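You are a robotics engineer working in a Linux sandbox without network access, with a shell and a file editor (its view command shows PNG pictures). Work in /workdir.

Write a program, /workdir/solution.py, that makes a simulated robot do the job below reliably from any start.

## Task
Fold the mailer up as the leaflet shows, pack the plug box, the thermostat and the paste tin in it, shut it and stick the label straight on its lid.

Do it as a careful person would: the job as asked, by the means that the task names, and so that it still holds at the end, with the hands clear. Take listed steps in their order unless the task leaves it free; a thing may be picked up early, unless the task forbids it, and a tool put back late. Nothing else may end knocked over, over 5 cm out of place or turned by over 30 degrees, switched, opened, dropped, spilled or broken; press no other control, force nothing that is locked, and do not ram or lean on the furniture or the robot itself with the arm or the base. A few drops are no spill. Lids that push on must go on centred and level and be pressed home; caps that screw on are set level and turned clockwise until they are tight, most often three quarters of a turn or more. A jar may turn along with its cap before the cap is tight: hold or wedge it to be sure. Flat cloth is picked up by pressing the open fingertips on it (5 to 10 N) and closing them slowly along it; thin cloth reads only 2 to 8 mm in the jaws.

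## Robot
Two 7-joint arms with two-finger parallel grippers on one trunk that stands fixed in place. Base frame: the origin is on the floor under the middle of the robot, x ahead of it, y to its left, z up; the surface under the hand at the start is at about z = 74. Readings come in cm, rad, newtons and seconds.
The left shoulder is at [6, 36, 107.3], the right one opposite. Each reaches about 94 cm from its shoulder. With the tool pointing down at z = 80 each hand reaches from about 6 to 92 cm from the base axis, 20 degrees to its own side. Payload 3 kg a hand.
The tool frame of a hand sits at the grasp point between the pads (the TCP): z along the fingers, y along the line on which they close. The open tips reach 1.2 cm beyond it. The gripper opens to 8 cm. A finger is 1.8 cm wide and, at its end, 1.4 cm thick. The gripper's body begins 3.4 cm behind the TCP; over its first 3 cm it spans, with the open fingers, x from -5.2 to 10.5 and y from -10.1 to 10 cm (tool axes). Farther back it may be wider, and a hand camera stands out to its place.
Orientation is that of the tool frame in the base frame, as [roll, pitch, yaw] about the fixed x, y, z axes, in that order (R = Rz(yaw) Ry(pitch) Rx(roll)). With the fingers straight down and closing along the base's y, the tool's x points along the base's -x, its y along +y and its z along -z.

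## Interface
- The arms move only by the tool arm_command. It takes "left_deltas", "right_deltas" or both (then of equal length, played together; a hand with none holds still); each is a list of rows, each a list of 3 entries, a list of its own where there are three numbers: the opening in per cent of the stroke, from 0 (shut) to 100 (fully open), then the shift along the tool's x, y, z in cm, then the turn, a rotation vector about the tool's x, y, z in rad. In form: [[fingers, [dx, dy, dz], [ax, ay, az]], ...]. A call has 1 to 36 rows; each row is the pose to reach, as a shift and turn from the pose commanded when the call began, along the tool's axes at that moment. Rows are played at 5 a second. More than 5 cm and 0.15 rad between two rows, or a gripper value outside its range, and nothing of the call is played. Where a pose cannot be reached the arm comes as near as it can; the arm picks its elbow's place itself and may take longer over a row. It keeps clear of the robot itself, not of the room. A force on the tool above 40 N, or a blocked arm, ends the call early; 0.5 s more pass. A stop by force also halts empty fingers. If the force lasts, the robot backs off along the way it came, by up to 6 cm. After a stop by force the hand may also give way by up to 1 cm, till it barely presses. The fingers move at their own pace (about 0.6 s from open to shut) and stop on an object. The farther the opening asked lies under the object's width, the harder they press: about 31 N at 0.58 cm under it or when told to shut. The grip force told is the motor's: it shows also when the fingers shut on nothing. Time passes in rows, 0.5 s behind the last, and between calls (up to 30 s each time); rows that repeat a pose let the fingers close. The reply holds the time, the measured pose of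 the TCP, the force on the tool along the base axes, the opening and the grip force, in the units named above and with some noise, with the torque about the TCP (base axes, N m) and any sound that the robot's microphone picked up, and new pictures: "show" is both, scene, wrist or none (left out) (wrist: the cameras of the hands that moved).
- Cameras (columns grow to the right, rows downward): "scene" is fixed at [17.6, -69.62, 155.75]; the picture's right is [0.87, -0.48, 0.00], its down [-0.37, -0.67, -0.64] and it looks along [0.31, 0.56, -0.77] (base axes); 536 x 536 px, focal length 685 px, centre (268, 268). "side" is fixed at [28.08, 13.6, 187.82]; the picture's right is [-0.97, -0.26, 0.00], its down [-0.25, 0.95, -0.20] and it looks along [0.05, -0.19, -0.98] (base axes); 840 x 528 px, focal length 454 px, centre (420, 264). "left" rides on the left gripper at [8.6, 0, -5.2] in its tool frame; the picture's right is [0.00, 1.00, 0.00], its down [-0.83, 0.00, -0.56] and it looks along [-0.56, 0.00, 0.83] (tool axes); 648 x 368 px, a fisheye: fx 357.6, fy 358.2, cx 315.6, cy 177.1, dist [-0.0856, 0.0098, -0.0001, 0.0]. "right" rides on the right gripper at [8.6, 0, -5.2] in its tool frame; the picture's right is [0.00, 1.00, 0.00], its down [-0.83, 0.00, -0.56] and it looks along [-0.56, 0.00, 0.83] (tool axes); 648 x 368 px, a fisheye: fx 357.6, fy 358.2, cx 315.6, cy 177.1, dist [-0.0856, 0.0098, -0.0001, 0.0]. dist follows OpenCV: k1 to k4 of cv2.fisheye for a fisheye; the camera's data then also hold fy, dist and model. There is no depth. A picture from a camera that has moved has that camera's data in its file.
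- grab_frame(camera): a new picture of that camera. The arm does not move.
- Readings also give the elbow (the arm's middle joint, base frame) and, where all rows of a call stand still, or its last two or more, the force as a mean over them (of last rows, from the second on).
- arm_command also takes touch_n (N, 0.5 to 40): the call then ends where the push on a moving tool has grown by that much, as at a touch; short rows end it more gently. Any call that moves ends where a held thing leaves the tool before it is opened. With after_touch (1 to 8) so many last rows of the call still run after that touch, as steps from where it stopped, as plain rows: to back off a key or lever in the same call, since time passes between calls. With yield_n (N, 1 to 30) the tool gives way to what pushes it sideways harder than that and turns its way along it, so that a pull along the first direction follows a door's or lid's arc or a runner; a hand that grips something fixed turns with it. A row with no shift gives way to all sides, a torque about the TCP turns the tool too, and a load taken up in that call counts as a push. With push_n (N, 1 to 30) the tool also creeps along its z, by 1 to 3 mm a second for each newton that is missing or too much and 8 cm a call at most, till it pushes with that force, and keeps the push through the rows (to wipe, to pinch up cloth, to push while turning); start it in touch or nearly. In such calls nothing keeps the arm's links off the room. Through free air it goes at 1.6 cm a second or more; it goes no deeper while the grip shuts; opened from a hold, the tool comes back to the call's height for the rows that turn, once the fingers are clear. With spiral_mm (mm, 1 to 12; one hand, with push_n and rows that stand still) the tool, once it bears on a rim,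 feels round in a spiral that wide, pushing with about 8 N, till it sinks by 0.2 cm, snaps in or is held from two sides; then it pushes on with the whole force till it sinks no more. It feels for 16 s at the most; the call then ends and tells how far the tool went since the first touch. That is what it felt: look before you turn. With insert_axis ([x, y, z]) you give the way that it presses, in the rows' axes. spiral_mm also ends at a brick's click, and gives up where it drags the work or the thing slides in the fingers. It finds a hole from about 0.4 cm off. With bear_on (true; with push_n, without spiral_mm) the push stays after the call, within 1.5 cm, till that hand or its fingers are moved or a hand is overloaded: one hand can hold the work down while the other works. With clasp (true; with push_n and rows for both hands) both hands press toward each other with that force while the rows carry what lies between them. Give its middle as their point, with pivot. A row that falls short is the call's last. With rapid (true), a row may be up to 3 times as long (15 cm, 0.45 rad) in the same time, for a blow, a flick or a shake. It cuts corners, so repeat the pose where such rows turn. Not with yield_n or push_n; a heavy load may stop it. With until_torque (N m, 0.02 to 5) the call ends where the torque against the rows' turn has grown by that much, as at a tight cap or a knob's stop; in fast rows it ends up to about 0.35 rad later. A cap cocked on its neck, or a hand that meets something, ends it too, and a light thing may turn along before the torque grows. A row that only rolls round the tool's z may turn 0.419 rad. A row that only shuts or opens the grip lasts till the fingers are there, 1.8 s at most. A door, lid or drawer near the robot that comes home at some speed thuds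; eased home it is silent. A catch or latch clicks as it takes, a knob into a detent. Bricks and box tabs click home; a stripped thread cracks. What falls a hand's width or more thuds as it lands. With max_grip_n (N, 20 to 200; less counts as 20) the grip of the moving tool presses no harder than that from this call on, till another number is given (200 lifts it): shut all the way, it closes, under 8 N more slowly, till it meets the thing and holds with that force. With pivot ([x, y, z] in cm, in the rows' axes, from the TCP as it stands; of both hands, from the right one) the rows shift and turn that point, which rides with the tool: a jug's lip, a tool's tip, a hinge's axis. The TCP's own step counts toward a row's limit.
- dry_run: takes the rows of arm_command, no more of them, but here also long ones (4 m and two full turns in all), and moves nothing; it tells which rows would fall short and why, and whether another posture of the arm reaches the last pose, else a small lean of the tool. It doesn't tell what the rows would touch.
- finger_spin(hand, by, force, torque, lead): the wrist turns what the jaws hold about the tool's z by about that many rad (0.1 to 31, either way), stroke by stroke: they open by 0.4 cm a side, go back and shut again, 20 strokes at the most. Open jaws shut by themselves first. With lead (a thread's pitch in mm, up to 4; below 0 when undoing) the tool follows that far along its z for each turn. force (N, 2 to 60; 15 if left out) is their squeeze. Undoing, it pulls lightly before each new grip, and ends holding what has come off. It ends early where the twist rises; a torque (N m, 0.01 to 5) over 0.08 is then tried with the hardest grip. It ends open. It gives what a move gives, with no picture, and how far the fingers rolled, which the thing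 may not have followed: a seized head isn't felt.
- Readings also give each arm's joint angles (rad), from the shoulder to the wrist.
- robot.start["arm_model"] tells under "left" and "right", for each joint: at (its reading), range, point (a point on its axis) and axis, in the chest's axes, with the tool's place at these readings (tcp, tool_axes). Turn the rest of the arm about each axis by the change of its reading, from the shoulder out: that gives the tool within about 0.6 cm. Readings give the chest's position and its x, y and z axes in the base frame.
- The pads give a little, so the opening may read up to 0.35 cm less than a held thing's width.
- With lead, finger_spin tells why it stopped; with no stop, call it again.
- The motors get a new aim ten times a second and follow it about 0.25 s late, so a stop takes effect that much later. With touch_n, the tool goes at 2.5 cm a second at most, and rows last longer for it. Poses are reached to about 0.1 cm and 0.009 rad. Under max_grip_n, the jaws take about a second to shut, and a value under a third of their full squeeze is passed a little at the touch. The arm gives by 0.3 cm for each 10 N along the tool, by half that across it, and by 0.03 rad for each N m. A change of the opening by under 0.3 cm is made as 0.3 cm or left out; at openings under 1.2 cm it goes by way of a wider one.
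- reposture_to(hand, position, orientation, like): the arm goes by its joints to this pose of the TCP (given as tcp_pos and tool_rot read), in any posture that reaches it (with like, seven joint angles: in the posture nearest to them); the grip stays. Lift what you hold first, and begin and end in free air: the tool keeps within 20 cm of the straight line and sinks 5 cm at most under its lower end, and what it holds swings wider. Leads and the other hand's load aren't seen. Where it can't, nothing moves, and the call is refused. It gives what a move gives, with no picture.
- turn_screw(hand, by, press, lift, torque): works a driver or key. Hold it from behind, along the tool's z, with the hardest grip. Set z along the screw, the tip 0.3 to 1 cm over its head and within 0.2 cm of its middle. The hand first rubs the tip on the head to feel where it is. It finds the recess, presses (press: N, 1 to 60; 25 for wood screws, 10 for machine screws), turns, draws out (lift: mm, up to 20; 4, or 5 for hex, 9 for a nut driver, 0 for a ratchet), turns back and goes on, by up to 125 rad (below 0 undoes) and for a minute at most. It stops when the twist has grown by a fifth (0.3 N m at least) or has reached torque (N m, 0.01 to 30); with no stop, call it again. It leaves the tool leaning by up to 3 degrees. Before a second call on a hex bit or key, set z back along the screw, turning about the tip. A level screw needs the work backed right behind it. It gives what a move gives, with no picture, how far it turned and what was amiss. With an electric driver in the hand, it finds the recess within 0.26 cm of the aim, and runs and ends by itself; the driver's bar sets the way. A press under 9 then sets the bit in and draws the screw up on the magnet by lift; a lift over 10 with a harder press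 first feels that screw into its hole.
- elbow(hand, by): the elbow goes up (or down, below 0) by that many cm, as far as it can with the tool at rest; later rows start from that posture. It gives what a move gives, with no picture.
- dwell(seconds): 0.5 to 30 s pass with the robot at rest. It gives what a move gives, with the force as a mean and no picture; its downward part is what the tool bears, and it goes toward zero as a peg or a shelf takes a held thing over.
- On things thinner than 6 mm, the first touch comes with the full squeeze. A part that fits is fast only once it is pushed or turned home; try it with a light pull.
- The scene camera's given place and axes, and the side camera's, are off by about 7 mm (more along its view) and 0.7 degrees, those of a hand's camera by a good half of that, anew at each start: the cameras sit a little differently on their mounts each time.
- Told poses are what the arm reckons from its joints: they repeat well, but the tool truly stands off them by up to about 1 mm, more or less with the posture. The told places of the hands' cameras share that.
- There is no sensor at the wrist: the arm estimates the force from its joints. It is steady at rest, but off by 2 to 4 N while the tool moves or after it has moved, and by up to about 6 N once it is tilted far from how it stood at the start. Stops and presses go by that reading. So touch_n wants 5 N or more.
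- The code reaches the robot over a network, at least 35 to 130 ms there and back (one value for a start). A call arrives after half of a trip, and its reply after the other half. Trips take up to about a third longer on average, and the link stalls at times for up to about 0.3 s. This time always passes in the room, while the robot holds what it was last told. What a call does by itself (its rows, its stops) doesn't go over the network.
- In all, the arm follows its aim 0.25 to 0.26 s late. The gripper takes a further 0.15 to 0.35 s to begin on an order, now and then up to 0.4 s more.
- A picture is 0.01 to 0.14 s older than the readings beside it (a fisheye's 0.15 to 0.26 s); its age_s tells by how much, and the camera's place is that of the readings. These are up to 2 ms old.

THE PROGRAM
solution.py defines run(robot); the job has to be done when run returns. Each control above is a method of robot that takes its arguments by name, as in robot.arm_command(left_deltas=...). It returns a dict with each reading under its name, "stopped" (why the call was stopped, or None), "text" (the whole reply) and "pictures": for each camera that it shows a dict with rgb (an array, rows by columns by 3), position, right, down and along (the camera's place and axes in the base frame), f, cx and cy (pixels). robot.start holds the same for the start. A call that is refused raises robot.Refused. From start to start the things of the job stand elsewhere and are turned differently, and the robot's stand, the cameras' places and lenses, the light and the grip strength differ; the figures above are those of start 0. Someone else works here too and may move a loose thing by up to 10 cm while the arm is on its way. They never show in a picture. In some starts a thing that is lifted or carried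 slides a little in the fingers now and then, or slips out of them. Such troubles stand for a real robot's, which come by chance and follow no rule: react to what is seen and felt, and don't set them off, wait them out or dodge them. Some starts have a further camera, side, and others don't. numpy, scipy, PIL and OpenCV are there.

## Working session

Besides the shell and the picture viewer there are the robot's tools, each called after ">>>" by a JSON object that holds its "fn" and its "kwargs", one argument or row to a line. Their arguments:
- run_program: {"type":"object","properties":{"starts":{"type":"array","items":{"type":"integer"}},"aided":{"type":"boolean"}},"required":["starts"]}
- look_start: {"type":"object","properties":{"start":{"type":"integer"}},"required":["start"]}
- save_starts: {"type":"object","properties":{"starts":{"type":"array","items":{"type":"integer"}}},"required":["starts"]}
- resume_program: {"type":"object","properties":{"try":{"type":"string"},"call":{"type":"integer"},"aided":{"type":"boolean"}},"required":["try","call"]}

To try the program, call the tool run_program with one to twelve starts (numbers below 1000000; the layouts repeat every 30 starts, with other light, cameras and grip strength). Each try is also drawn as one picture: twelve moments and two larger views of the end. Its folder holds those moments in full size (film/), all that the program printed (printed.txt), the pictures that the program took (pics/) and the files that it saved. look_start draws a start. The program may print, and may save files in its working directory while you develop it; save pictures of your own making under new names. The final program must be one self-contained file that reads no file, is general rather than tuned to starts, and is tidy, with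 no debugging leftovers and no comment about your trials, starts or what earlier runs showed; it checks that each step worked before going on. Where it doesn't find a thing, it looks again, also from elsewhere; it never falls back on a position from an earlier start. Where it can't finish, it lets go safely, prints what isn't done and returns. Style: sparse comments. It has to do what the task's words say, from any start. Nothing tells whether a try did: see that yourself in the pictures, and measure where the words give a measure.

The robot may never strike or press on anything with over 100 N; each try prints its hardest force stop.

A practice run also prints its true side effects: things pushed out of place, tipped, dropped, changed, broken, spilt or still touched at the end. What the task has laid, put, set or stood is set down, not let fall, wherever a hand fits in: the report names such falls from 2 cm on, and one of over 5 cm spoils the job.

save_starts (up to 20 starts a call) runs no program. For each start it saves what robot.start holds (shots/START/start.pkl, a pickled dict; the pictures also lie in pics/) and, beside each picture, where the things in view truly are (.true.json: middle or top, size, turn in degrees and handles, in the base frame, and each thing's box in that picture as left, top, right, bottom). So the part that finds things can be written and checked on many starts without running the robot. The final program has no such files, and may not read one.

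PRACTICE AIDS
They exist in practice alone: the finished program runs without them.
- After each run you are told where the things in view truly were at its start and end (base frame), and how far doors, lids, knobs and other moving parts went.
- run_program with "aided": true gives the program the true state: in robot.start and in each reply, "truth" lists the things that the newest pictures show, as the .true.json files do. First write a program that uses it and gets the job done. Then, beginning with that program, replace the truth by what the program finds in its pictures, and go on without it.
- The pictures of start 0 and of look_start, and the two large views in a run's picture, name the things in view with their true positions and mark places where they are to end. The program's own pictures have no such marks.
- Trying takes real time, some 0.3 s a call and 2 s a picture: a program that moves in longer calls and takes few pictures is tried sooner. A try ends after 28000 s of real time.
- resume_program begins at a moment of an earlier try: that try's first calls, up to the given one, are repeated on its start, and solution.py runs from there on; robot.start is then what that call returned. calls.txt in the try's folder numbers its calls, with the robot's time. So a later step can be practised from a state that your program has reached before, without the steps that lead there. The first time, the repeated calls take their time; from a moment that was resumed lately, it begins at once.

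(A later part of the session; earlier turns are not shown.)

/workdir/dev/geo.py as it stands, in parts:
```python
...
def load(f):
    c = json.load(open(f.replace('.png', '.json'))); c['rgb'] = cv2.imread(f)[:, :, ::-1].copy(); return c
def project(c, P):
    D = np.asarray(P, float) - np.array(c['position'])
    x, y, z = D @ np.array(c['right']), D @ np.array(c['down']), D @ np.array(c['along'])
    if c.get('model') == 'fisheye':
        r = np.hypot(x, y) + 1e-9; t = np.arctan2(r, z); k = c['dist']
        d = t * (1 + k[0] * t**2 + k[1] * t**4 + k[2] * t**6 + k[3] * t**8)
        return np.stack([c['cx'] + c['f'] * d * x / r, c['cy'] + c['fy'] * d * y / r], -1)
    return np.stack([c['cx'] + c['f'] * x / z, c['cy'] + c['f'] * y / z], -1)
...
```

>>> {"fn": "resume_program", "kwargs": {
  "try": "018_start15",
  "call": 101,
  "aided": true
}}

```text
start 15: the program ran to its end; ended at 423 s after 58 calls; force stops 2, the hardest at 40 N; side effects: order box left side is still touched; picture: runs/020_start15/film.png
truly, at the start (base frame, cm): mailer middle [54.0, -5.3, 74.1], turned -83.0 degrees; plug box middle [47.8, 32.7, 74.9], turned -22.0 degrees; mailer inside top [54.4, -5.3, 74.3], turned -83.0 degrees; thermostat middle [82.0, 23.6, 76.2], turned 160.0 degrees; paste tin middle [58.5, 25.8, 75.2], turned 167.0 degrees; label middle [64.7, -35.7, 81.5], turned -121.0 degrees; label feeder middle [66.9, -37.0, 77.7], turned -121.0 degrees; mailer left inner wall middle [51.6, 14.3, 74.1], turned to 0.0 degrees (shut 90.0, open 0.0); mailer right inner wall middle [56.4, -24.9, 74.1], turned to 0.0 degrees (shut 90.0, open 0.0); mailer right wall top middle [56.0, -21.4, 74.1], turned to 0.0 degrees (shut 90.0, open 0.0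); mailer right outer wall middle [55.5, -17.8, 74.1], turned to 0.0 degrees (shut 90.0, open 0.0); mailer right back ear middle [64.6, -15.9, 74.1], turned to 0.0 degrees (shut 90.0, open 0.0); mailer left wall top middle [52.1, 10.8, 74.1], turned to 0.0 degrees (shut 90.0, open 0.0); mailer left outer wall middle [52.5, 7.2, 74.1], turned to 0.0 degrees (shut 90.0, open 0.0); mailer right front ear middle [46.2, -18.1, 74.1], turned to -0.0 degrees (shut 90.0, open 0.0); mailer right lid wing middle [73.9, -13.6, 74.1], turned to 0.0 degrees (shut 90.0, open 0.0)
truly, at the end (base frame, cm): mailer middle [55.1, -8.0, 74.1], turned -81.0 degrees; plug box middle [47.8, 32.7, 74.9], turned -22.0 degrees; mailer inside top [55.5, -7.9, 74.3], turned -81.0 degrees; thermostat middle [82.0, 23.6, 76.2], turned 160.0 degrees; paste tin middle [58.5, 25.8, 75.2], turned 167.0 degrees; label middle [64.7, -35.7, 81.5], turned -121.0 degrees; mailer left outer wall middle [54.0, -1.2, 76.3], turned to 138.3 degrees (shut 90.0, open 0.0); mailer left wall top middle [54.4, -3.8, 78.7], turned to 0.0 degrees (shut 90.0, open 0.0); mailer left inner wall middle [54.8, -6.4, 81.1], turned to -0.1 degrees (shut 90.0, open 0.0); mailer left back ear middle [62.3, 5.1, 74.2], turned to 0.0 degrees (shut 90.0, open 0.0); mailer left front ear middle [44.0, 2.1, 74.2], turned to 0.1 degrees (shut 90.0, open 0.0); mailer back wall middle [64.4, -6.4, 74.1], turned to 0.0 degrees (shut 90.0, open 0.0); mailer front wall middle [45.8, -9.5, 74.2], turned to 0.1 degrees (shut 90.0, open 0.0); mailer left lid wing middle [71.8, 5.6, 74.2], turned to 0.0 degrees (shut 90.0, open 0.0); mailer lid middle [73.5, -4.9, 74.2], turned to 0.0 degrees (shut 90.0, open 0.0); mailer right outer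 wall middle [57.2, -20.4, 74.2], turned to 0.0 degrees (shut 90.0, open 0.0)
truly, parts that move: mailer left inner wall turns from 90 (shut) to 0 (open) degrees: 0 at the start, -12 to 1.4 on the way, -0.1 at the end; mailer right inner wall turns from 90 (shut) to 0 (open) degrees: 0 at the start, 0 to 0 on the way, -0 at the end; mailer right wall top turns from 90 (shut) to 0 (open) degrees: 0 at the start, 0 to 0 on the way, 0 at the end; mailer right outer wall turns from 90 (shut) to 0 (open) degrees: 0 at the start, 0 to 4.9 on the way, 0 at the end; mailer right back ear turns from 90 (shut) to 0 (open) degrees: 0 at the start, 0 to 4.5 on the way, 0.8 at the end; mailer left wall top turns from 90 (shut) to 0 (open) degrees: 0 at the start, -12 to 6.2 on the way, 0 at the end; mailer left outer wall turns from 90 (shut) to 0 (open) degrees: 0 at the start, 0 to 141.8 on the way, 138.3 at the end; mailer right front ear turns from 90 (shut) to 0 (open) degrees: -0 at the start, -0 to 4.6 on the way, 0.7 at the end
now l [-24.41  -0.14   7.19] F [ 2.7 -1.5 -1.5] [35.4, 6.2, 1.4] 0 [54.7, -4.3, 74.1]
hold l [-24.42  -0.12   7.18] F [ 2.9 -1.3 -2.8] [34.9, 6.1, 1.3] 0 [54.8, -4.3, 74.1]
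75 l [-12.41   0.04   5.47] F [-0.1  0.  -2.6] [67.1, 6.1, 1.2] 4 [54.8, -4.3, 74.8]
90 0 free l [-20.78   0.05   6.95] F [ 3.4 -0.6 -2.9] [40.2, 6.0, 1.1] 0 [54.8, -4.2, 74.1]
90 5 free l [-20.78   0.06   6.91] F [ 3.3 -1.1 -3.7] [48.7, 5.5, 1.1] 0 [54.8, -4.2, 74.1]
STOP stopped in row 7 (left hand): the force on the tool passed its limit at 40 N (the readings [[53.27, 9.52, 79.85]]
90 25 free l [-20.76  -0.02   6.88] F [ 3.  -1.3 -3.8] [48.7, 5.3, 1.0] 0 [55.6, -7.6, 74.1]
90 30 free l [-20.73  -0.02   6.86] F [ 3.6  1.3 -3.6] [48.7, 5.3, 0.9] 0 [55.6, -7.6, 74.1]
90 60 free l [-20.79  -0.04   6.96] F [ 2.7 -0.6 -3.8] [48.5, 5.2, 0.9] 0 [55.6, -7.6, 74.1]
90 120 free l [-20.72  -0.01   6.92] F [ 3.3 -0.2 -3.7] [48.6, 5.2, 0.8] 0 [55.6, -7.7, 74.1]
125 l [-7.81 -0.01  5.16] F [ 0.9 -0.2 -2.6] [83.3, 5.2, 0.8] 0 [55.6, -8.1, 74.2]
to 140 l [-6.66  0.02  4.36] F [-0.7 -1.  -3. ] [98.1, 5.2, 0.7] 0 [55.5, -8.1, 74.2]
to 150 l [-6.01  0.03  4.02] F [-0.1  0.1  1.2] [109.1, 5.1, 0.1] 0 [55.4, -8.1, 74.1]
to 160 l [-5.25  0.13  3.65] F [3.3 0.6 8. ] [124.8, -2.9, -7.2] 0 [55.4, -8.1, 74.1]
to 170 l [-4.98  0.15  3.09] F [-0.2 -1.8 14.2] [141.0, -11.9, -12.0] 0 [55.1, -7.7, 74.1]
to 176 l [-4.85  0.16  3.13] F [-6.3 -5.8 26. ] [141.7, -9.7, -9.6] 0 [55.1, -7.7, 74.1]
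STOP stopped in row 2 (left hand): the force on the tool passed its limit at 40 N (the readings [[54.42, 0.52, 77.2]]
free l [-4.87  0.23  3.2 ] F [1.7 0.5 1.2] [138.1, 0.0, -0.1] 0 [55.1, -8.0, 74.1]
stopped in row 2 (left hand): the force on the tool passed its limit at 40 N (the readings are from after the stop); the commanded pose is now the measured one
```

```bash
cd /workdir; cat dev/geo.py; python - <<'E'
import sys; sys.path.insert(0,'dev')
from geo import *
import cv2,numpy as np
ims=[]
for s in range(30):
    cam=load(f'shots/{s}/pics/000_side.png')
    xs=np.arange(125,5,-.5); ys=np.arange(80,-80,-.5)
    P=np.stack(list(np.meshgrid(xs,ys,indexing='ij'))+[np.full((len(xs),len(ys)),74.)],-1)
    uv=project(cam,P.reshape(-1,3))[:,:2].reshape(len(xs),len(ys),2).astype(np.float32)
    im=cv2.remap(cv2.imread(f'shots/{s}/pics/000_side.png'),uv[...,0],uv[...,1],1)
    for x in range(20,121,20):
        for y in range(-60,61,20): cv2.circle(im,(int((80-y)*2),int((125-x)*2)),1,(0,255,0) if y else (0,0,255),-1)
    cv2.putText(im,str(s),(5,20),0,.7,(0,255,255),2); ims.append(im)
cv2.imwrite('pics/b.png',np.vstack([np.hstack(ims[i:i+6]) for i in range(0,30,6)]))
E
```

```text
import json, glob, pickle, numpy as np, cv2
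def load(f):
    c = json.load(open(f.replace('.png', '.json'))); c['rgb'] = cv2.imread(f)[:, :, ::-1].copy(); return c
def project(c, P):
    D = np.asarray(P, float) - np.array(c['position'])
    x, y, z = D @ np.array(c['right']), D @ np.array(c['down']), D @ np.array(c['along'])
    if c.get('model') == 'fisheye':
        r = np.hypot(x, y) + 1e-9; t = np.arctan2(r, z); k = c['dist']
        d = t * (1 + k[0] * t**2 + k[1] * t**4 + k[2] * t**6 + k[3] * t**8)
        return np.stack([c['cx'] + c['f'] * d * x / r, c['cy'] + c['fy'] * d * y / r], -1)
    return np.stack([c['cx'] + c['f'] * x / z, c['cy'] + c['f'] * y / z], -1)
def rect(c, o, u, v, ur, vr, s, grid=1, lab=2):
    """picture of the plane o + a u + b v; a to the right, b up"""
    a = np.arange(ur[0], ur[1], 1 / s); b = np.arange(vr[1], vr[0], -1 / s)
    A, B = np.meshgrid(a, b)
    q = project(c, np.array(o) + A[..., None] * np.array(u) + B[..., None] * np.array(v)).astype(np.float32) - 0.5
    im = cv2.remap(np.ascontiguousarray(c['rgb'][:, :, ::-1]), q[..., 0], q[..., 1], cv2.INTER_CUBIC)
    if grid:
        for x in np.arange(np.ceil(ur[0]), ur[1], grid):
            for y in np.arange(np.ceil(vr[0]), vr[1], grid):
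                cv2.circle(im, (int(round((x - ur[0]) * s)), int(round((vr[1] - y) * s))), 1, (0, 255, 255) if (x % 5 or y % 5) else (0, 0, 255), -1)
        for x in np.arange(np.ceil(ur[0]), ur[1], 1):
            if x % lab == 0: cv2.putText(im, '%d' % x, (int((x - ur[0]) * s) - 6, im.shape[0] - 4), 0, .4, (0, 255, 0), 1)
        for y in np.arange(np.ceil(vr[0]), vr[1], 1):
            if y % lab == 0: cv2.putText(im, '%d' % y, (2, int((vr[1] - y) * s) + 4), 0, .4, (0, 255, 0), 1)
    return im
```

View /workdir/pics/b.png

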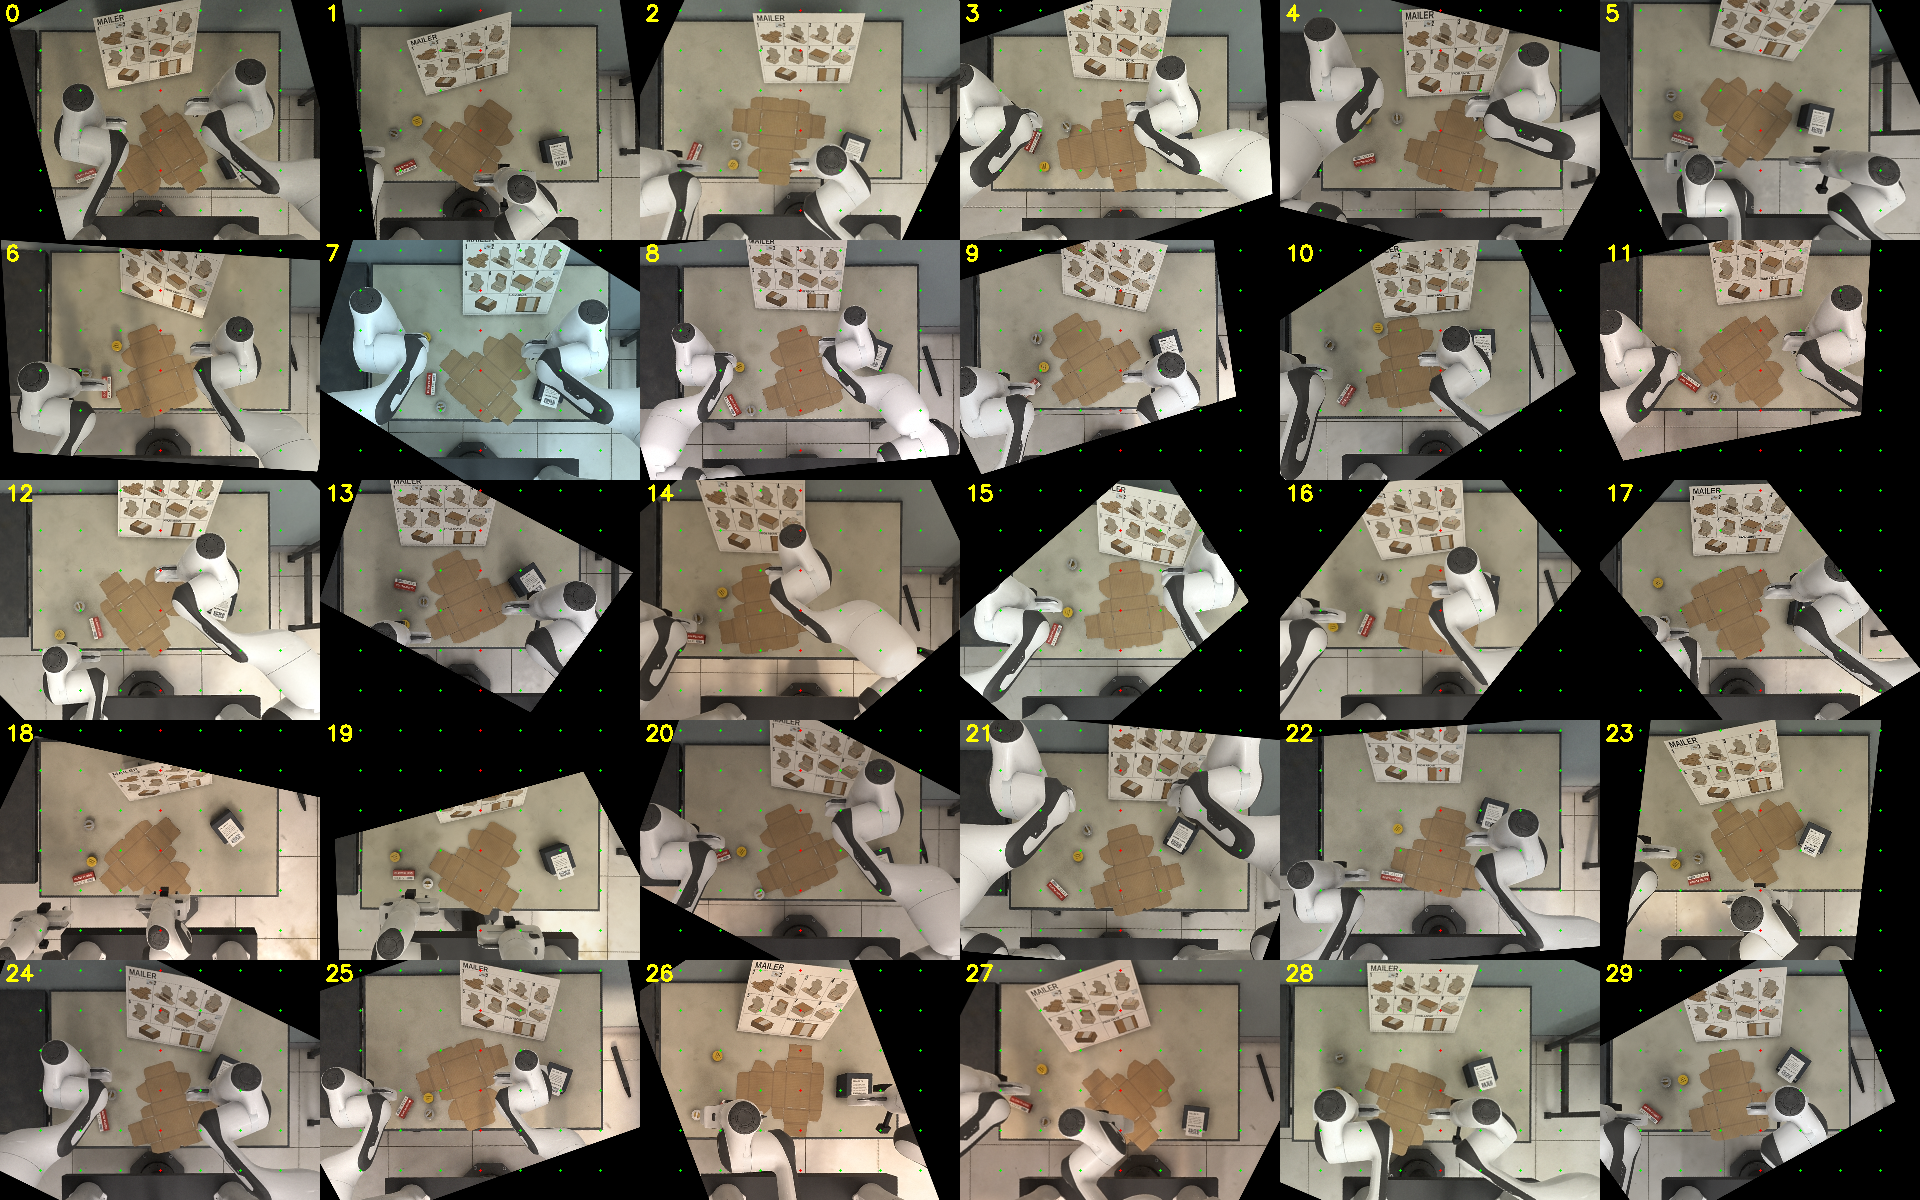

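```bash
cd /workdir; cat dev/e5.py; echo -------; cat dev/e6.py; tail -n 14 runs/01[3456]_start15/printed.txt | cut -c1-170
```

```text
def run(robot):
    b = Bot(robot)
    M = true_frame(truth(robot, ['side']))
    Rl = b.pose('left')[1]
    Rh = frame(M.v(0, -.45, -1), M.v(0, 1, 0))
    b.move(right=[(M.p(3, -18, 8), frame([0, 0, -1], M.v(0, -1, 0)), 0)])
    b.move(left=[(M.p(-5, 8, 5), Rl), (M.p(-12, 8, 12), frame([0, 0, -1], M.v(-1, 0, 0)), 100), (M.p(0, 5, 6), Rh), (M.p(0, 5, 2.4), Rh)]); b.move(step=.15, left=[(M.p(0, 5, 1.85), Rh)])
    b.move(left=[(M.p(0, 5, 1.85), Rh)] * 12, opt=dict(push_n=18, bear_on=True, insert_axis=(Rh.T @ [0, 0, -1]).tolist()))
    print('hold', loc(M, b, 'left'), b.last['stopped'])
    X = 2.7
    def rep(tag):
        st = b.last['stopped']
        T = truth(robot, ['right']); 
        if 'mailer front wall' not in T or 'mailer' not in T: T = truth(robot, ['right', 'side', 'scene'])
        print(tag, loc(M, b, 'right'), loc(M, b, 'left'), 'FW', T.get('mailer front wall', {}).get('now'), T['mailer']['centre'], T['mailer']['tilt'])
        if st: print(st); raise SystemExit
        return T.get('mailer front wall', {}).get('now')
    for kind, tilt, F, da in (('y', 0, 9, 2), ('pad', 2.2, 9, 2), ('y', 0, 9, 4), ('x', 0, 9, 4)):
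        M = true_frame(truth(robot, ['side']))
        print('---', kind, tilt, F)
        t = np.radians(tilt); z = M.v(0, np.sin(t), -np.cos(t))
        Rr = frame(z, M.v(1, 0, 0)); sg = np.sign(Rr[:, 1] @ M.v(0, 1, 0))
        if kind == 'x': Rr = frame(z, M.v(0, -1, 0)); g = 0; lead = np.array([-.9, 0, 1.22]); trail = np.array([.9, 0, 1.22])
        elif kind == 'pad': g = 100; lead = np.array([0, -4 * sg, 1.22]); trail = np.array([0, -5.4 * sg, 1.22])
        else: g = 0; lead = np.array([0, 1.4 * sg, 1.22]); trail = np.array([0, -1.4 * sg, 1.22])
        dz = max(0, (Rr @ (lead - trail))[2]) + .02
        at = lambda y, h: (M.p(X, y, dz + h) - Rr @ lead, Rr, g)
        b.move(right=[at(-13.3, 5)]); b.move(right=[at(-13.3, 1)]); b.move(step=.2, right=[at(-13.3, 0)])
        b.move(step=.1, right=[at(-12.65, 0)])
        opt = dict(push_n=F, insert_axis=(Rr.T @ M.v(0, 1, 0)).tolist())
        b.move(right=[at(-12.65, 0)] * 6, opt=opt); rep('push')
        r = 6.5
        for a0, a1 in (((0, 10), (10, 20), (20, 30), (30, 44)) if da == 2 else ((0, 44),)):
            b.sync('right'); p = b.cmd['right'][0]; b.cmd['right'] = (p, Rr)
            A = np.radians(np.arange(a0, a1 + 1, da)); D = [M.v(0, -r * np.cos(a), r * np.sin(a)) for a in A]
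            b.move(right=[(p + d - D[0], Rr) for d in D[1:]], opt=opt)
            a = rep(a1)
            if a < a1 - 8 or a < 2: break
        b.sync('right'); p, R = b.cmd['right']
        b.move(step=1, right=[(p + M.v(0, -3, 0), R), (p + M.v(0, -3, 4), R)]); a = rep('free')
        if a > 3: robot.dwell(seconds=10); a = rep('free 10'); return
-------
def run(robot):
    b = Bot(robot)
    M = true_frame(truth(robot, ['side']))
    Rl = b.pose('left')[1]
    Rh = frame(M.v(-.1, 0, -1), M.v(1, 0, 0))
    Rr = frame([0, 0, -1], M.v(0, -1, 0))
    b.move(left=[(M.p(-5, 8, 8), Rl), (M.p(-25, 0, 15), Rr, 0)])
    X0 = 0
    b.move(right=[(M.p(4, -15, 8), Rr), (M.p(X0, 0, 6), Rh, 100), (M.p(X0, 0, 2.2), Rh)]); b.move(step=.15, right=[(M.p(X0, 0, 1.65), Rh)])
    b.move(right=[(M.p(X0, 0, 1.65), Rh)] * 10, opt=dict(push_n=16, bear_on=True, insert_axis=(Rh.T @ [0, 0, -1]).tolist()))
    print('hold', loc(M, b, 'right'), b.last['stopped'])
    def rep(tag):
        st = b.last['stopped']
        T = truth(robot, ['right', 'side'])
        a = [T.get('mailer left ' + n, {}).get('now') for n in ('outer wall', 'wall top', 'inner wall')]
        print(tag, loc(M, b, 'left'), loc(M, b, 'right'), b.last['right_torque'], a, T['mailer']['tilt'])
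        if st: print(st); raise SystemExit
        return a
    sg = np.sign(Rr[:, 1] @ M.v(1, 0, 0)); lead = np.array([0, 1.4 * sg, 1.22])
    at = lambda x, h, R=Rr: (M.p(-x, 0, h) - R @ lead, R, 0)
    b.move(left=[at(24, 5)]); b.move(left=[at(24, 1)]); b.move(step=.2, left=[at(23.3, 0.25)]); b.settle('left', *at(23.3, .1)[:2])
    off = b.cmd['left'][0] - b.pose('left')[0]; off[:2] = 0
    at0 = at; at = lambda x, h: (at0(x, h)[0] + off, Rr, 0)
    b.move(step=.1, left=[at(22.9, 0.1)]); rep('near')
    b.move(step=.1, left=[at(22.6, 0.1)]); rep('push')
    r = 13.25
    for a0, a1 in ((0, 10), (10, 20), (20, 30), (30, 40), (40, 50), (50, 60)):
        b.move(left=[at(9.33 + (r - .00035 * a ** 2) * np.cos(np.radians(a)), .1 + (r - .00035 * a ** 2) * np.sin(np.radians(a))) for a in np.arange(a0 + 2, a1 + 1, 2)])
        a = rep(a1)
        if a[0] is not None and a[0] < 1: return
    p, R = b.cmd['left']
    b.move(step=1, left=[(p + M.v(-9, 0, 0), R)]); a = rep('free')
    robot.dwell(seconds=20); a = rep('free 20')
==> runs/013_start15/printed.txt <==
20 r [  2.78 -13.5    3.39] F [-0.4 -6.9 -0.3] l [-0.01  5.19  1.8 ] F [-2.2 -0.6 19.2] FW 7.0 [55.0, -4.4, 74.6] 4
free r [  2.73 -16.36   7.41] F [-1.6 -2.6 -0.6] l [-0.02  5.16  1.72] F [-1.7 -0.  17. ] FW -0.0 [55.0, -4.4, 74.2] 0
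--- pad 2.2 9
push r [ 2.65 -8.66  1.5 ] F [-0.4 -8.7  3.5] l [-0.05  4.93  1.72] F [-1.2  0.2 17.4] FW -0.0 [55.0, -4.4, 74.1] 0
10 r [ 2.56 -8.11  2.72] F [-1.8 -2.3  1.1] l [-0.04  4.93  1.72] F [-1.6 -0.2 17.8] FW 0.9 [55.0, -4.4, 74.1] 0
free r [  2.6  -11.16   6.65] F [-0.8 -1.  -0.6] l [-0.04  4.93  1.72] F [-1.4 -0.1 17.2] FW 0.9 [55.0, -4.4, 74.1] 0
--- y 0 9
push r [  2.75 -13.95   1.21] F [ 0.9 -8.4  3.4] l [-0.05  4.92  1.72] F [-1.   0.2 17.5] FW 0.7 [55.0, -4.4, 74.1] 0
44 r [  2.8  -13.08   5.58] F [  1.4 -12.5   0.1] l [-0.04  5.    1.88] F [-0.6  1.8 19.2] FW 12.4 [55.2, -4.4, 75.2] 10
free r [  2.81 -15.66   9.7 ] F [-1.7 -3.   0.7] l [-0.06  4.97  1.72] F [-0.1  1.5 17.4] FW 0.0 [55.0, -4.4, 74.1] 0
--- x 0 9
push r [  2.61 -13.5    1.3 ] F [ 0.3 -9.1  3.5] l [-0.05  4.98  1.72] F [ 0.   2.  17.5] FW -0.0 [55.0, -4.4, 74.1] 0
44 r [  2.65 -10.87   5.9 ] F [-0.5 -0.3  0.6] l [-0.05  4.99  1.72] F [-0.3  1.7 17.7] FW 0.6 [55.1, -4.4, 74.1] 0
free r [  2.7  -13.88   9.98] F [-1.2 -0.8  0.6] l [-0.04  4.98  1.72] F [-0.2  1.7 18.1] FW 0.6 [55.1, -4.4, 74.1] 0

==> runs/014_start15/printed.txt <==
hold l [0.07 0.   1.56] F [-1.4 -4.  16.6] None
near r [25.53  0.39  3.81] F [-1.2 -4.4  7. ] l [0.08 0.02 1.6 ] F [ 0.8 -1.8 -0.4] [0.09, -0.09, 0.04] [0.0, -0.0, -0.0] 0
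stopped in row 19 (right hand): the force on the tool passed its limit at 41 N (the readings are from after the stop); the commanded pose is now the measured one

==> runs/015_start15/printed.txt <==
hold r [-0.05  0.04  1.58] F [-0.2 -5.8 16.9] None
near l [-24.35   0.06   1.21] F [-0.9 -1.   0. ] r [-0.04  0.05  1.61] F [-1.7 -2.2  2.9] [-0.07, -0.1, -0.14] [0.0, 0.0, 0.0] 0
push l [-24.13   0.04   1.24] F [-2.3 -0.9 -0.1] r [-0.03  0.06  1.62] F [-1.1 -1.9  2.6] [-0.05, -0.09, -0.16] [0.0, 0.0, 0.0] 0
10 l [-23.81   0.1    3.57] F [ 0.5 -0.5 -1.1] r [-0.05  0.04  1.62] F [-1.4 -2.1  2.5] [-0.05, -0.08, -0.14] [0.2, 1.1, 0.9] 0

==> runs/016_start15/printed.txt <==
hold r [-0.03  0.07  1.59] F [ 0.  -5.1 17.3] None
near l [-24.32  -0.11   1.34] F [-0.4 -0.6 -0.9] r [-0.04  0.08  1.59] F [-0.2 -4.2 15.1] [0.04, 0.2, -0.02] [0.0, 0.0, 0.0] 0
push l [-24.17  -0.13   1.38] F [-4.1 -1.4  1.1] r [-0.04  0.08  1.59] F [-0.3 -3.9 14.9] [0.02, 0.21, 0.0] [0.0, -0.0, -0.0] 0
10 l [-23.87  -0.14   3.63] F [-5.4  0.3 -1.9] r [-0.03  0.09  1.59] F [-0.1 -4.2 15.6] [0.01, 0.21, 0.03] [4.6, 5.4, 5.1] 0
20 l [-23.23  -0.16   5.81] F [-2.9  1.9 -1.7] r [-0.03  0.09  1.59] F [-0.3 -3.7 14.6] [0.02, 0.23, 0.01] [10.9, 9.0, 8.3] 0
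30 l [-22.08  -0.14   7.79] F [-3.1 -0.8 -0.7] r [-0.03  0.09  1.59] F [-0.2 -4.  15.1] [0.01, 0.23, 0.02] [15.8, 14.2, 13.3] 0
40 l [-20.48  -0.17   9.53] F [ 0.2 -0.4 -1.6] r [-0.03  0.09  1.59] F [ 0.9 -3.5 17.3] [-0.01, 0.22, 0.07] [2.6, 3.0, -1.6] 0
50 l [-18.71  -0.17  10.83] F [-1.  -0.7 -1.6] r [-0.03  0.09  1.59] F [ 0.6 -2.8 16.3] [-0.02, 0.25, 0.05] [2.6, 3.0, -1.6] 0
60 l [-16.73  -0.13  11.74] F [-0.1 -0.1 -1.1] r [-0.02  0.1   1.59] F [ 0.6 -2.3 15. ] [0.01, 0.23, 0.06] [2.6, 3.0, -1.6] 0
free l [-25.76  -0.19  11.73] F [ 1.   0.1 -0.9] r [-0.02  0.1   1.59] F [ 1.1 -2.8 16.7] [-0.03, 0.27, 0.08] [2.6, 3.0, -1.6] 0
free 20 l [-25.76  -0.19  11.73] F [ 1.   0.1 -0.9] r [-0.02  0.1   1.59] F [ 1.1 -2.8 16.7] [-0.03, 0.27, 0.08] [2.6, 3.1, -1.5] 0
```

```bash
mkdir -p /workdir/src; cd /workdir
cat > src/a_core.py <<'E'
"""Folds a roll-end mailer, packs it, shuts it and labels it. Lengths in cm, fold angles in degrees."""
import cv2
import numpy as np
from scipy.optimize import least_squares
from scipy.spatial.transform import Rotation

TABLE = 74.0
TIP = 1.22
HANDS = ('left', 'right')
OTHER = {'left': 'right', 'right': 'left'}
SIDE = {'left': -1, 'right': 1}
EX, EY, EZ = np.eye(3)


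class Failed(Exception):
    pass


# ---------------------------------------------------------------- geometry

def vec(*a):
    return np.array(a, float)


def unit(v):
    return np.asarray(v, float) / np.linalg.norm(v)


def sin(deg):
    return np.sin(np.radians(deg))


def cos(deg):
    return np.cos(np.radians(deg))


def wrap(deg, period=360):
    return (deg + period / 2) % period - period / 2


def span(a, b, step):
    return np.linspace(a, b, max(1, int(np.ceil(abs(b - a) / step))) + 1)


def rotvec(T):
    return Rotation.from_matrix(T[:3, :3]).as_rotvec()


def shift(*p):
    T = np.eye(4)
    T[:3, 3] = np.hstack(p)
    return T


def turn(axis, deg, about=(0, 0, 0)):
    T = np.eye(4)
    T[:3, :3] = cv2.Rodrigues(unit(axis) * np.radians(deg))[0]
    T[:3, 3] = about - T[:3, :3] @ about
    return T


def inv(T):
    out = np.eye(4)
    out[:3, :3] = T[:3, :3].T
    out[:3, 3] = -T[:3, :3].T @ T[:3, 3]
    return out


def apply(T, points):
    return np.asarray(points, float) @ T[:3, :3].T + T[:3, 3]


def on_table(x, y, yaw):
    return shift(x, y, TABLE) @ turn(EZ, yaw)


def yaw_of(T):
    return np.degrees(np.arctan2(T[1, 0], T[0, 0]))


def tool(point, z, x, at=(0, 0, 0)):
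    """The tool pose with these z and x axes that puts its own point `at` on `point`."""
    z = unit(z)
    x = unit(x - z * np.dot(x, z))
    T = np.eye(4)
    T[:3, :3] = np.column_stack([x, np.cross(z, x), z])
    T[:3, 3] = point - T[:3, :3] @ at
    return T


def between(A, B, step=4.0, angle=8.0):
    """Poses on the straight way from A (left out) to B."""
    r, d = rotvec(inv(A) @ B), B[:3, 3] - A[:3, 3]
    n = max(1, int(np.ceil(max(np.linalg.norm(d) / step, np.degrees(np.linalg.norm(r)) / angle) - 1e-6)))
    out = []
    for k in range(1, n + 1):
        T = shift(d * k / n) @ A
        T[:3, :3] = A[:3, :3] @ cv2.Rodrigues(r * k / n)[0]
        out.append(T)
    return out


def mirrored(T, s):
    """A tool pose for the mailer's right side (s = 1) or its mirror image on the left (s = -1)."""
    return np.diag([s, 1, 1, 1.0]) @ T @ np.diag([1, s, 1, 1.0])


# ---------------------------------------------------------------- the mailer
# Its frame: origin on the table under the floor's middle, x along the walls with the ears, y toward the lid.

CARD = 0.3
HALF_X, HALF_Y, WALL, LID, TUCK = 9.33, 6.15, 6.5, 11.98, 5.87


def _panels():
    def both(half):
        return half + [(-x, y) for x, y in half[::-1]]

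    ear = [(9, 6.5), (14.7, 6.5), (14.7, 10.9), (12, 12.35), (9, 12.4)]
    wing = [(8.22, 12.95), (10.3, 13.35), (12.2, 14.6), (13.5, 16.4), (13.9, 18.3), (13.9, 22), (8.22, 23.9)]
    table = {
        'floor': (None, (0, 0), EX, both([(HALF_X, -HALF_Y), (HALF_X, HALF_Y)])),
        'front': ('floor', (0, -HALF_Y), -EX, both([(9, -12.65), (9, -HALF_Y)])),
        'back': ('floor', (0, HALF_Y), EX, both([(9, HALF_Y), (9, 12.65)])),
        'lid': ('back', (0, 12.65), EX, both([(8.22, 12.65), (8.22, 24.63)])),
        'tuck': ('lid', (0, 24.63), EX, both([(7.8, 24.63), (7.8, 28.3), (7.2, 29.8), (5.7, 30.5)])),
    }
    for side, s in SIDE.items():
        for name, parent, x, outline in (
                ('front ear', 'front', 9, [(x, -y) for x, y in ear]),
                ('back ear', 'back', 9, ear),
                ('wing', 'lid', 8.22, wing),
                ('outer', 'floor', HALF_X, [(HALF_X, -6.15), (15.83, -6.15), (15.83, 6.15), (HALF_X, 6.15)]),
                ('top', side + ' outer', 15.83, [(15.83, -6.15), (16.52, -6.15), (16.52, 6.15), (15.83, 6.15)]),
                ('inner', side + ' top', 16.52, [(16.52, -5.8), (22.9, -5.8), (22.9, 5.8), (16.52, 5.8)])):
            table[f'{side} {name}'] = (parent, (s * x, 0), -s * EY, [(s * x, y) for x, y in outline])
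    return {name: (parent, vec(*hinge, CARD / 2), axis, np.array([(x, y, CARD / 2) for x, y in outline]))
            for name, (parent, hinge, axis, outline) in table.items()}


PANELS = _panels()


def panel_frames(folds):
    """For each panel the motion that takes it from the flat blank to its folded place."""
    frames = {None: np.eye(4)}
    for name, (parent, hinge, axis, _) in PANELS.items():
        frames[name] = frames[parent] @ turn(axis, folds.get(name, 0), hinge)
    del frames[None]
    return frames


# ---------------------------------------------------------------- the arms

class Arm:
    """Kinematics of one arm, to tell beforehand which ways it can go."""

    def __init__(self, start, hand):
        model = start['arm_model'][hand]
        chest = shift(start['chest position'])
        chest[:3, :3] = np.array(start['chest axes']).T
        self.q0 = np.array(model['at'])
        self.low, self.high = np.array(model['range']).T
        self.points = apply(chest, model['point'])
        self.axes = np.array(model['axis']) @ chest[:3, :3].T
        self.tool0 = chest @ shift(model['tcp'])
        self.tool0[:3, :3] = chest[:3, :3] @ np.array(model['tool_axes']).T
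        self.inward = SIDE[hand] * np.sign(self.axes[5, 1])

    def forward(self, q):
        T, points, axes = np.eye(4), np.empty((7, 3)), np.empty((7, 3))
        for i in range(7):
            points[i], axes[i] = apply(T, self.points[i]), T[:3, :3] @ self.axes[i]
            T = T @ turn(self.axes[i], np.degrees(q[i] - self.q0[i]), self.points[i])
        return T @ self.tool0, points, axes

    def solve(self, goal, q):
        """Joint angles near q that reach the goal, or None."""
        low, high = self.low + 0.04, self.high - 0.04
        for _ in range(25):
            T, points, axes = self.forward(q)
            error = np.r_[(goal[:3, 3] - T[:3, 3]) / 30, rotvec(goal @ inv(T))]
            if np.abs(error).max() < 0.002:
                return q
            J = np.vstack([np.cross(axes, T[:3, 3] - points).T / 30, axes.T])
            free = np.ones(7)
            for _ in range(2):
                Jf = J * free
                step = Jf.T @ np.linalg.solve(Jf @ Jf.T + 1e-3 * np.eye(6), error)
                free = free * ~((q + step < low) | (q + step > high))
            q = np.clip(q + step * min(1, 0.3 / (np.abs(step).max() + 1e-9)), low, high)
        return None

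    def follow(self, poses, q):
        """Joint angles along a dense way, or None."""
        out = []
        for T in poses:
            q = self.solve(T, q)
            if q is None:
                return None
            out.append(q)
        return out

    def balls(self, q):
        """Spheres (x, y, z, r) round the arm, from the elbow to the flange."""
        T, points, axes = self.forward(q)
        elbow, wrist, cover = points[3], points[4], axes[5] * self.inward
        ahead = unit(np.sign(axes[4] @ (wrist - elbow)) * axes[4])
        out = [(*elbow, 8.5), (*(elbow + points[1]) / 2, 8)]
        out += [(*(wrist - ahead * d), 6.2) for d in (0, 20, 26, 32, 38)]
        out += [(*(wrist - ahead * d + cover * c), 5) for d, c in ((0, 7.5), (7, 8), (14, 6.5), (20, 4))]
        out += [(*apply(T, (0, 0, -d)), 5) for d in (13, 17, 21, 25)]
        return np.array(out)


def hand_boxes(opening):
    """Boxes (low corner, high corner) round the gripper in its tool frame; the fingers come first."""
    g = opening / 25
    fingers = [((-0.9, g, -0.55), (0.9, g + 1.45, TIP)), ((-1.05, g, -1.5), (1.05, g + 2.05, -0.55)),
               ((-1.05, g, -3.4), (1.05, g + 2.65, -1.5))]
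    fingers += [((a[0], -b[1], a[2]), (b[0], -a[1], b[2])) for a, b in fingers]
    return np.array(fingers + [((-2, -10.2, -5), (2, 10.2, -3.4)), ((-3.1, -10.2, -10.4), (3.1, 10.2, -5)),
                               ((-5.2, -1.5, -9), (-2, 1.5, -5.3)), ((7, -1.4, -7.6), (10.5, 1.4, -4)),
                               ((3, -0.7, -9.6), (7.5, 0.7, -6.6))])


def box_points(boxes, gap):
    out = []
    for low, high in boxes:
        grid = np.stack(np.meshgrid(*[span(a, b, gap) for a, b in zip(low, high)]), -1).reshape(-1, 3)
        out.append(grid[((grid == low) | (grid == high)).any(1)])
    return np.vstack(out)


def box_distance(points, boxes):
    """Signed distance of each point from the nearest box."""
    d = np.maximum(boxes[:, 0] - points[:, None], points[:, None] - boxes[:, 1])
    return (np.linalg.norm(np.maximum(d, 0), axis=2) + np.minimum(d.max(2), 0)).min(1)
E
cat > dev/chk.py <<'E'
"""offline clearance checks in the mailer frame"""
import functools, pickle
exec(open('/workdir/src/a_core.py').read())
np.set_printoptions(suppress=True, precision=2, linewidth=160)
@functools.lru_cache(None)
def hp(g):
    B = hand_boxes(g); a = np.linspace(0, 2 * np.pi, 24, endpoint=False)
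    wrist = np.array([(4.6 * np.cos(t), 4.6 * np.sin(t), -z) for t in a for z in np.arange(10.4, 29.5, 1.5)])
    return box_points(B[:6], .4), np.vstack([box_points(B[6:], .7), wrist])
def panel_dist(P, name, F):
    Q = apply(inv(F[name]), P); O = PANELS[name][3][:, :2]
    e = np.roll(O, -1, 0) - O; n = np.c_[e[:, 1], -e[:, 0]]; n /= np.linalg.norm(n, axis=1)[:, None]
    n *= np.sign(((O - O.mean(0)) * n).sum(1))[:, None]
    d2 = (Q[:, :2] @ n.T - (O * n).sum(1)).max(1); dz = np.abs(Q[:, 2] - .15) - .15
    return (np.hypot(np.maximum(d2, 0), np.maximum(dz, 0)) + np.minimum(np.maximum(d2, dz), 0)).min()
def clear(T, g, folds, B=np.eye(4)):
    F = {k: B @ v for k, v in panel_frames(folds).items()}; out = []
    for P in hp(round(g)):
        P = apply(T, P); d = {n: panel_dist(P, n, F) for n in PANELS}; d['table'] = P[:, 2].min(); out.append(d)
    return out
def show(tag, T, g, folds, other=None, B=np.eye(4), n=2):
    f, b = clear(T, g, folds, B); low = lambda d: ' '.join('%s %.2f' % (k, d[k]) for k in sorted(d, key=d.get)[:n])
    s = '%-8s fing: %-38s body: %-38s' % (tag, low(f), low(b))
    if other is not None: s += ' hands %.2f' % hands(T, g, *other)
    print(s)
def hands(T, g, T2, g2):
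    W = np.array([((-4.2, -4.2, -29), (4.2, 4.2, -10.4))])
    return box_distance(apply(inv(T2) @ T, np.vstack(hp(round(g)))), np.vstack([hand_boxes(g2), W])).min()
START = pickle.load(open('/workdir/shots/15/start.pkl', 'rb'))
ARMS = {h: Arm(START, h) for h in HANDS}
def reach(h, Ts):
    a = ARMS[h]; T0 = a.forward(a.q0)[0]; best = None
    for mid in (None, 1, -1):
        way = [Ts[0]] if mid is None else [shift(Ts[0][:3, 3] - T0[:3, 3]) @ T0 @ turn(EZ, 100 * mid), Ts[0]]
        P = [T0]
        for T in way: P += between(P[-1], T)
        n = len(P)
        for T in Ts[1:]: P += between(P[-1], T)
        Q = a.follow(P, a.q0)
        if Q is not None: return np.array(Q[n - 1:])
E
cat > dev/t1.py <<'E'
exec(open('/workdir/dev/chk.py').read())
import time
for h in HANDS:
    a=ARMS[h]; T=a.forward(np.array(START[h+'_joint angles']))[0]; print(T[:3,3],START[h+'_tcp_pos'],a.inward)
t=time.time(); Q=reach('left',[tool(vec(60,30,80),vec(0,-1,-.4),EZ)]); print(Q,time.time()-t); print(ARMS['left'].balls(Q[0]))
E
python dev/t1.py; sed -n 1,12p runs/020_start15/calls.txt | cut -c1-200
```

```text
[ 53.01  27.3  105.4 ] [53.0, 27.33, 105.43] -1.0
[ 61.2  -26.08 107.74] [61.2, -26.06, 107.71] 1.0
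[[-0.22  0.71  0.02  1.98  1.21  1.31  0.46]] 0.008303403854370117
[[ 32.25  41.78 125.89   8.5 ]
 [ 19.14  38.89 116.59   8.  ]
 [ 56.05  46.36  94.99   6.2 ]
 [ 47.43  44.79 112.97   6.2 ]
 [ 44.84  44.32 118.36   6.2 ]
 [ 42.26  43.85 123.76   6.2 ]
 [ 39.67  43.38 129.15   6.2 ]
 [ 62.77  45.12  98.1    5.  ]
 [ 60.2   44.49 104.6    5.  ]
 [ 55.83  44.19 110.27   5.  ]
 [ 51.01  44.13 114.63   5.  ]
 [ 59.99  42.12  84.82   5.  ]
 [ 59.99  45.84  86.31   5.  ]
 [ 59.99  49.55  87.79   5.  ]
 [ 59.99  53.27  89.27   5.  ]]
1 2.6 s arm_command
2 3.4 s arm_command
3 5.0 s arm_command
4 5.8 s arm_command
5 7.2 s arm_command
6 8.0 s arm_command
7 9.6 s arm_command
8 10.7 s arm_command
9 11.9 s arm_command
10 13.1 s arm_command
11 14.3 s arm_command
12 15.3 s arm_command
```

```bash
cd /workdir; cat > src/b_rig.py <<'E'


# ---------------------------------------------------------------- moving

class Stopped(Failed):
    pass


def upright(T):
    """The nearest pose with the fingers straight down."""
    axis = np.cross(T[:3, 2], -EZ)
    if np.linalg.norm(axis) < 1e-4:
        return T.copy()
    return turn(axis, np.degrees(np.arccos(np.clip(-T[2, 2], -1, 1))), T[:3, 3]) @ T


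def raised(T, z):
    return shift(0, 0, max(0, z - T[2, 3])) @ T


def back_off(T, d):
    return T @ shift(0, 0, -d)


def dense(start, poses, step=4.0, angle=7.5):
    out = [start]
    for T in poses:
        out += between(out[-1], T, step, angle)
    return out[1:]


class Rig:
    """The robot with absolute poses (4 x 4, base frame) in place of its relative rows."""

    def __init__(self, robot):
        self.robot, self.reply = robot, robot.start
        self.arms = {h: Arm(robot.start, h) for h in HANDS}
        self.aim = {h: self.pose(h) for h in HANDS}
        self.opening = {h: 100.0 if self.width(h) > 7.5 else 12.5 * self.width(h) for h in HANDS}

    def pose(self, hand):
        T = shift(self.reply[hand + '_tcp_pos'])
        T[:3, :3] = Rotation.from_euler('xyz', self.reply[hand + '_tool_rot']).as_matrix()
        return T

    def joints(self, hand):
        return np.array(self.reply[hand + '_joint angles'])

    def width(self, hand):
        return self.reply[hand + '_grip_width']

    def force(self, hand):
        return np.array(self.reply[hand + '_wrist_force'])

    def picture(self, camera):
        return self.robot.grab_frame(camera=camera)['pictures'][camera]

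    def wait(self, seconds):
        self.reply = self.robot.dwell(seconds=seconds)

    def play(self, rows, **options):
        """Plays rows (pose, opening) of one hand or both, in as few calls as may be."""
        count = max(map(len, rows.values()))
        rows = {h: r + r[-1:] * (count - len(r)) for h, r in rows.items()}
        done = 0
        while done < count:
            local = {h: [(inv(self.aim[h]) @ T, g) for T, g in r[done:done + 36]] for h, r in rows.items()}
            n = min(next((i for i, (D, _) in enumerate(r) if i and np.trace(D) < 1.8), len(r)) for r in local.values())
            deltas = {h + '_deltas': [[float(g), D[:3, 3].tolist(), rotvec(D).tolist()] for D, g in r[:n]]
                      for h, r in local.items()}
            self.reply = self.robot.arm_command(**deltas, **options)
            done += n
            for h, r in rows.items():
                self.aim[h], self.opening[h] = r[done - 1]
            short = 'short' in self.reply['text']
            if self.reply['stopped'] or short or 'push_n' in options:
                for h in HANDS if self.reply['stopped'] else rows:
                    self.aim[h] = self.pose(h)
            if self.reply['stopped'] or short:
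                raise Stopped(self.reply['stopped'] or 'a pose was out of reach')

    def rows(self, hand, way, step=4.0, angle=7.5):
        """A way is a list of poses or of (pose, opening); the opening changes evenly toward each."""
        out = [(self.aim[hand], self.opening[hand])]
        for goal in way:
            T0, g0 = out[-1]
            T, g = goal if isinstance(goal, tuple) else (goal, g0)
            poses = between(T0, T, step, angle)
            out += [(P, g0 + (g - g0) * (k + 1) / len(poses)) for k, P in enumerate(poses)]
        return out[1:]

    def go(self, hand, way, step=4.0, angle=7.5, **options):
        self.play({hand: self.rows(hand, way, step, angle)}, **options)

    def grip(self, hand, opening, **options):
        self.play({hand: [(self.aim[hand], opening)] * 3}, **options)

    def settle(self, hand, T, tolerance=0.03):
        """Takes out what the arm's own control leaves of the way to a pose."""
        for _ in range(4):
            error = T[:3, 3] - self.pose(hand)[:3, 3]
            if np.abs(error).max() < tolerance:
                return
            self.go(hand, [shift(np.clip(0.9 * error, -0.3, 0.3)) @ self.aim[hand]], step=0.15)

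    def press(self, hand, force, rows=8, direction=-EZ, **options):
        T = self.aim[hand]
        self.go(hand, [T] * rows, push_n=force, insert_axis=(direction @ T[:3, :3]).tolist(), **options)

    def route(self, hand, way, height, start=None):
        """A way over `height` to the first pose from which the arm can go on through the rest, and its joints."""
        T0, q0 = start or (self.aim[hand], self.joints(hand))
        A, B = upright(raised(T0, height)), upright(raised(way[0], height))
        near = wrap(yaw_of(B) - yaw_of(A))
        for swing in (near, near - 360 * np.sign(near)):
            over = [shift(t * (B[:3, 3] - A[:3, 3])) @ turn(EZ, t * swing, A[:3, 3]) @ A for t in span(0, 1, 0.25)]
            lead = [raised(T0, min(height, T0[2, 3] + 8))] + over + [raised(way[0], min(height, way[0][2, 3] + 8)), way[0]]
            joints = self.arms[hand].follow(dense(T0, lead + list(way[1:]), 8, 15), q0)
            if joints is not None:
                return lead, joints
        return None

    def travel(self, hand, way, height, opening=None):
        """Goes to the first pose of a way, in a posture that suits the rest of it."""
        found = self.route(hand, way, height)
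        if found is None:
            raise Failed(f'the {hand} arm cannot reach there')
        lead = found[0]
        self.go(hand, lead[:1] + [(T, self.opening[hand] if opening is None else opening) for T in lead[1:]], step=4.8)

    def rest(self, hand):
        """Takes a hand up and out of the other's way."""
        self.travel(hand, [tool(vec(42, -42 * SIDE[hand], TABLE + 34), -EZ, -EX)], TABLE + 30)
E
cat > dev/t2.py <<'E'
exec(open('/workdir/dev/chk.py').read())
H=shift(0,-HALF_Y,0); L=6.5
hold=H@tool(vec(0,7.7,CARD),vec(0,-sin(20),-cos(20)),EY,at=(.9,0,TIP))
show('hold',hold,100,{})
def lifter(y,z,lean,cam,x=2.8,g=0):
    T=tool(vec(x,y,z),vec(0,sin(lean),-cos(lean)),cam*EX)
    sg=np.sign(T[1,1])
    return H@T@shift(0,-sg*1.45 if g==0 else sg*g/25,-TIP)
for cam in (1,-1):
  for a,lean,r in ((0,0,6.5),(20,0,6.5),(40,0,6.5),(50,0,6.4),(60,12,5.9),(70,22,5.6),(80,28,5.5)):
    T=lifter(-r*cos(a)-.15*sin(a),.15+r*sin(a)-.15*cos(a)+.05,lean,cam); show('%d'%a,T,0,{'front':a},(hold,100))
  T=H@tool(vec(2.8,-5.9*cos(58),.15+5.9*sin(58)),vec(0,cos(58),-sin(58)),cam*EX)
  show('open',T,70,{'front':40},(hold,100)); show('pinch',T,4,{'front':58},(hold,100))
  for a in (120,125,130): show('%d'%a,H@turn(-EX,a-58,vec(0,0,.15))@inv(H)@T,4,{'front':a})
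E
python dev/t2.py
```

```text
hold     fing: floor 0.00 table 0.30                  body: back 1.62 lid 1.65                    
0        fing: front 0.00 table 0.05                  body: floor 4.37 front 4.37                  hands 1.96
20       fing: front 0.02 table 2.28                  body: front 4.39 right front ear 5.09        hands 1.61
40       fing: front 0.03 table 4.26                  body: front 4.45 right front ear 4.89        hands 0.62
50       fing: front -0.03 table 5.01                 body: front 4.41 right front ear 4.70        hands 0.08
60       fing: front -0.13 table 4.63                 body: front 4.01 right front ear 4.28        hands 0.75
70       fing: front -0.02 table 4.32                 body: front 3.77 right front ear 4.20        hands 1.50
80       fing: front -0.01 table 4.23                 body: front 3.73 table 4.20                  hands 2.05
open     fing: front 0.65 table 1.87                  body: table 2.63 front 3.08                  hands 2.27
pinch    fing: front 0.01 table 3.27                  body: table 2.63 front 2.80                  hands 2.27
120      fing: front 0.01 floor 3.10                  body: front 2.80 back 2.80                  
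125      fing: front 0.01 floor 2.76                  body: back 1.62 table 1.92                  
130      fing: front 0.01 floor 2.40                  body: back 0.42 table 0.72                  
0        fing: front 0.00 table 0.05                  body: floor 4.37 front 4.37                  hands 1.96
20       fing: front 0.02 table 2.28                  body: front 4.39 left front ear 5.07         hands 1.61
40       fing: front 0.03 table 4.26                  body: front 4.45 right front ear 4.89        hands 0.62
50       fing: front -0.03 table 5.01                 body: front 4.41 right front ear 4.70        hands 0.08
60       fing: front -0.13 table 4.63                 body: front 4.01 right front ear 4.28        hands 0.75
70       fing: front -0.02 table 4.32                 body: front 3.77 right front ear 4.20        hands 1.50
80       fing: front -0.01 table 4.23                 body: front 3.73 table 4.20                  hands 2.05
open     fing: front 0.65 table 1.87                  body: table 2.63 front 3.08                  hands 2.27
pinch    fing: front 0.01 table 3.27                  body: table 2.63 front 2.80                  hands 2.27
120      fing: front 0.01 floor 3.10                  body: front 2.80 back 2.80                  
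125      fing: front 0.01 floor 2.76                  body: back 1.62 table 1.92                  
130      fing: front 0.01 floor 2.40                  body: back 0.42 table 0.72                  
```

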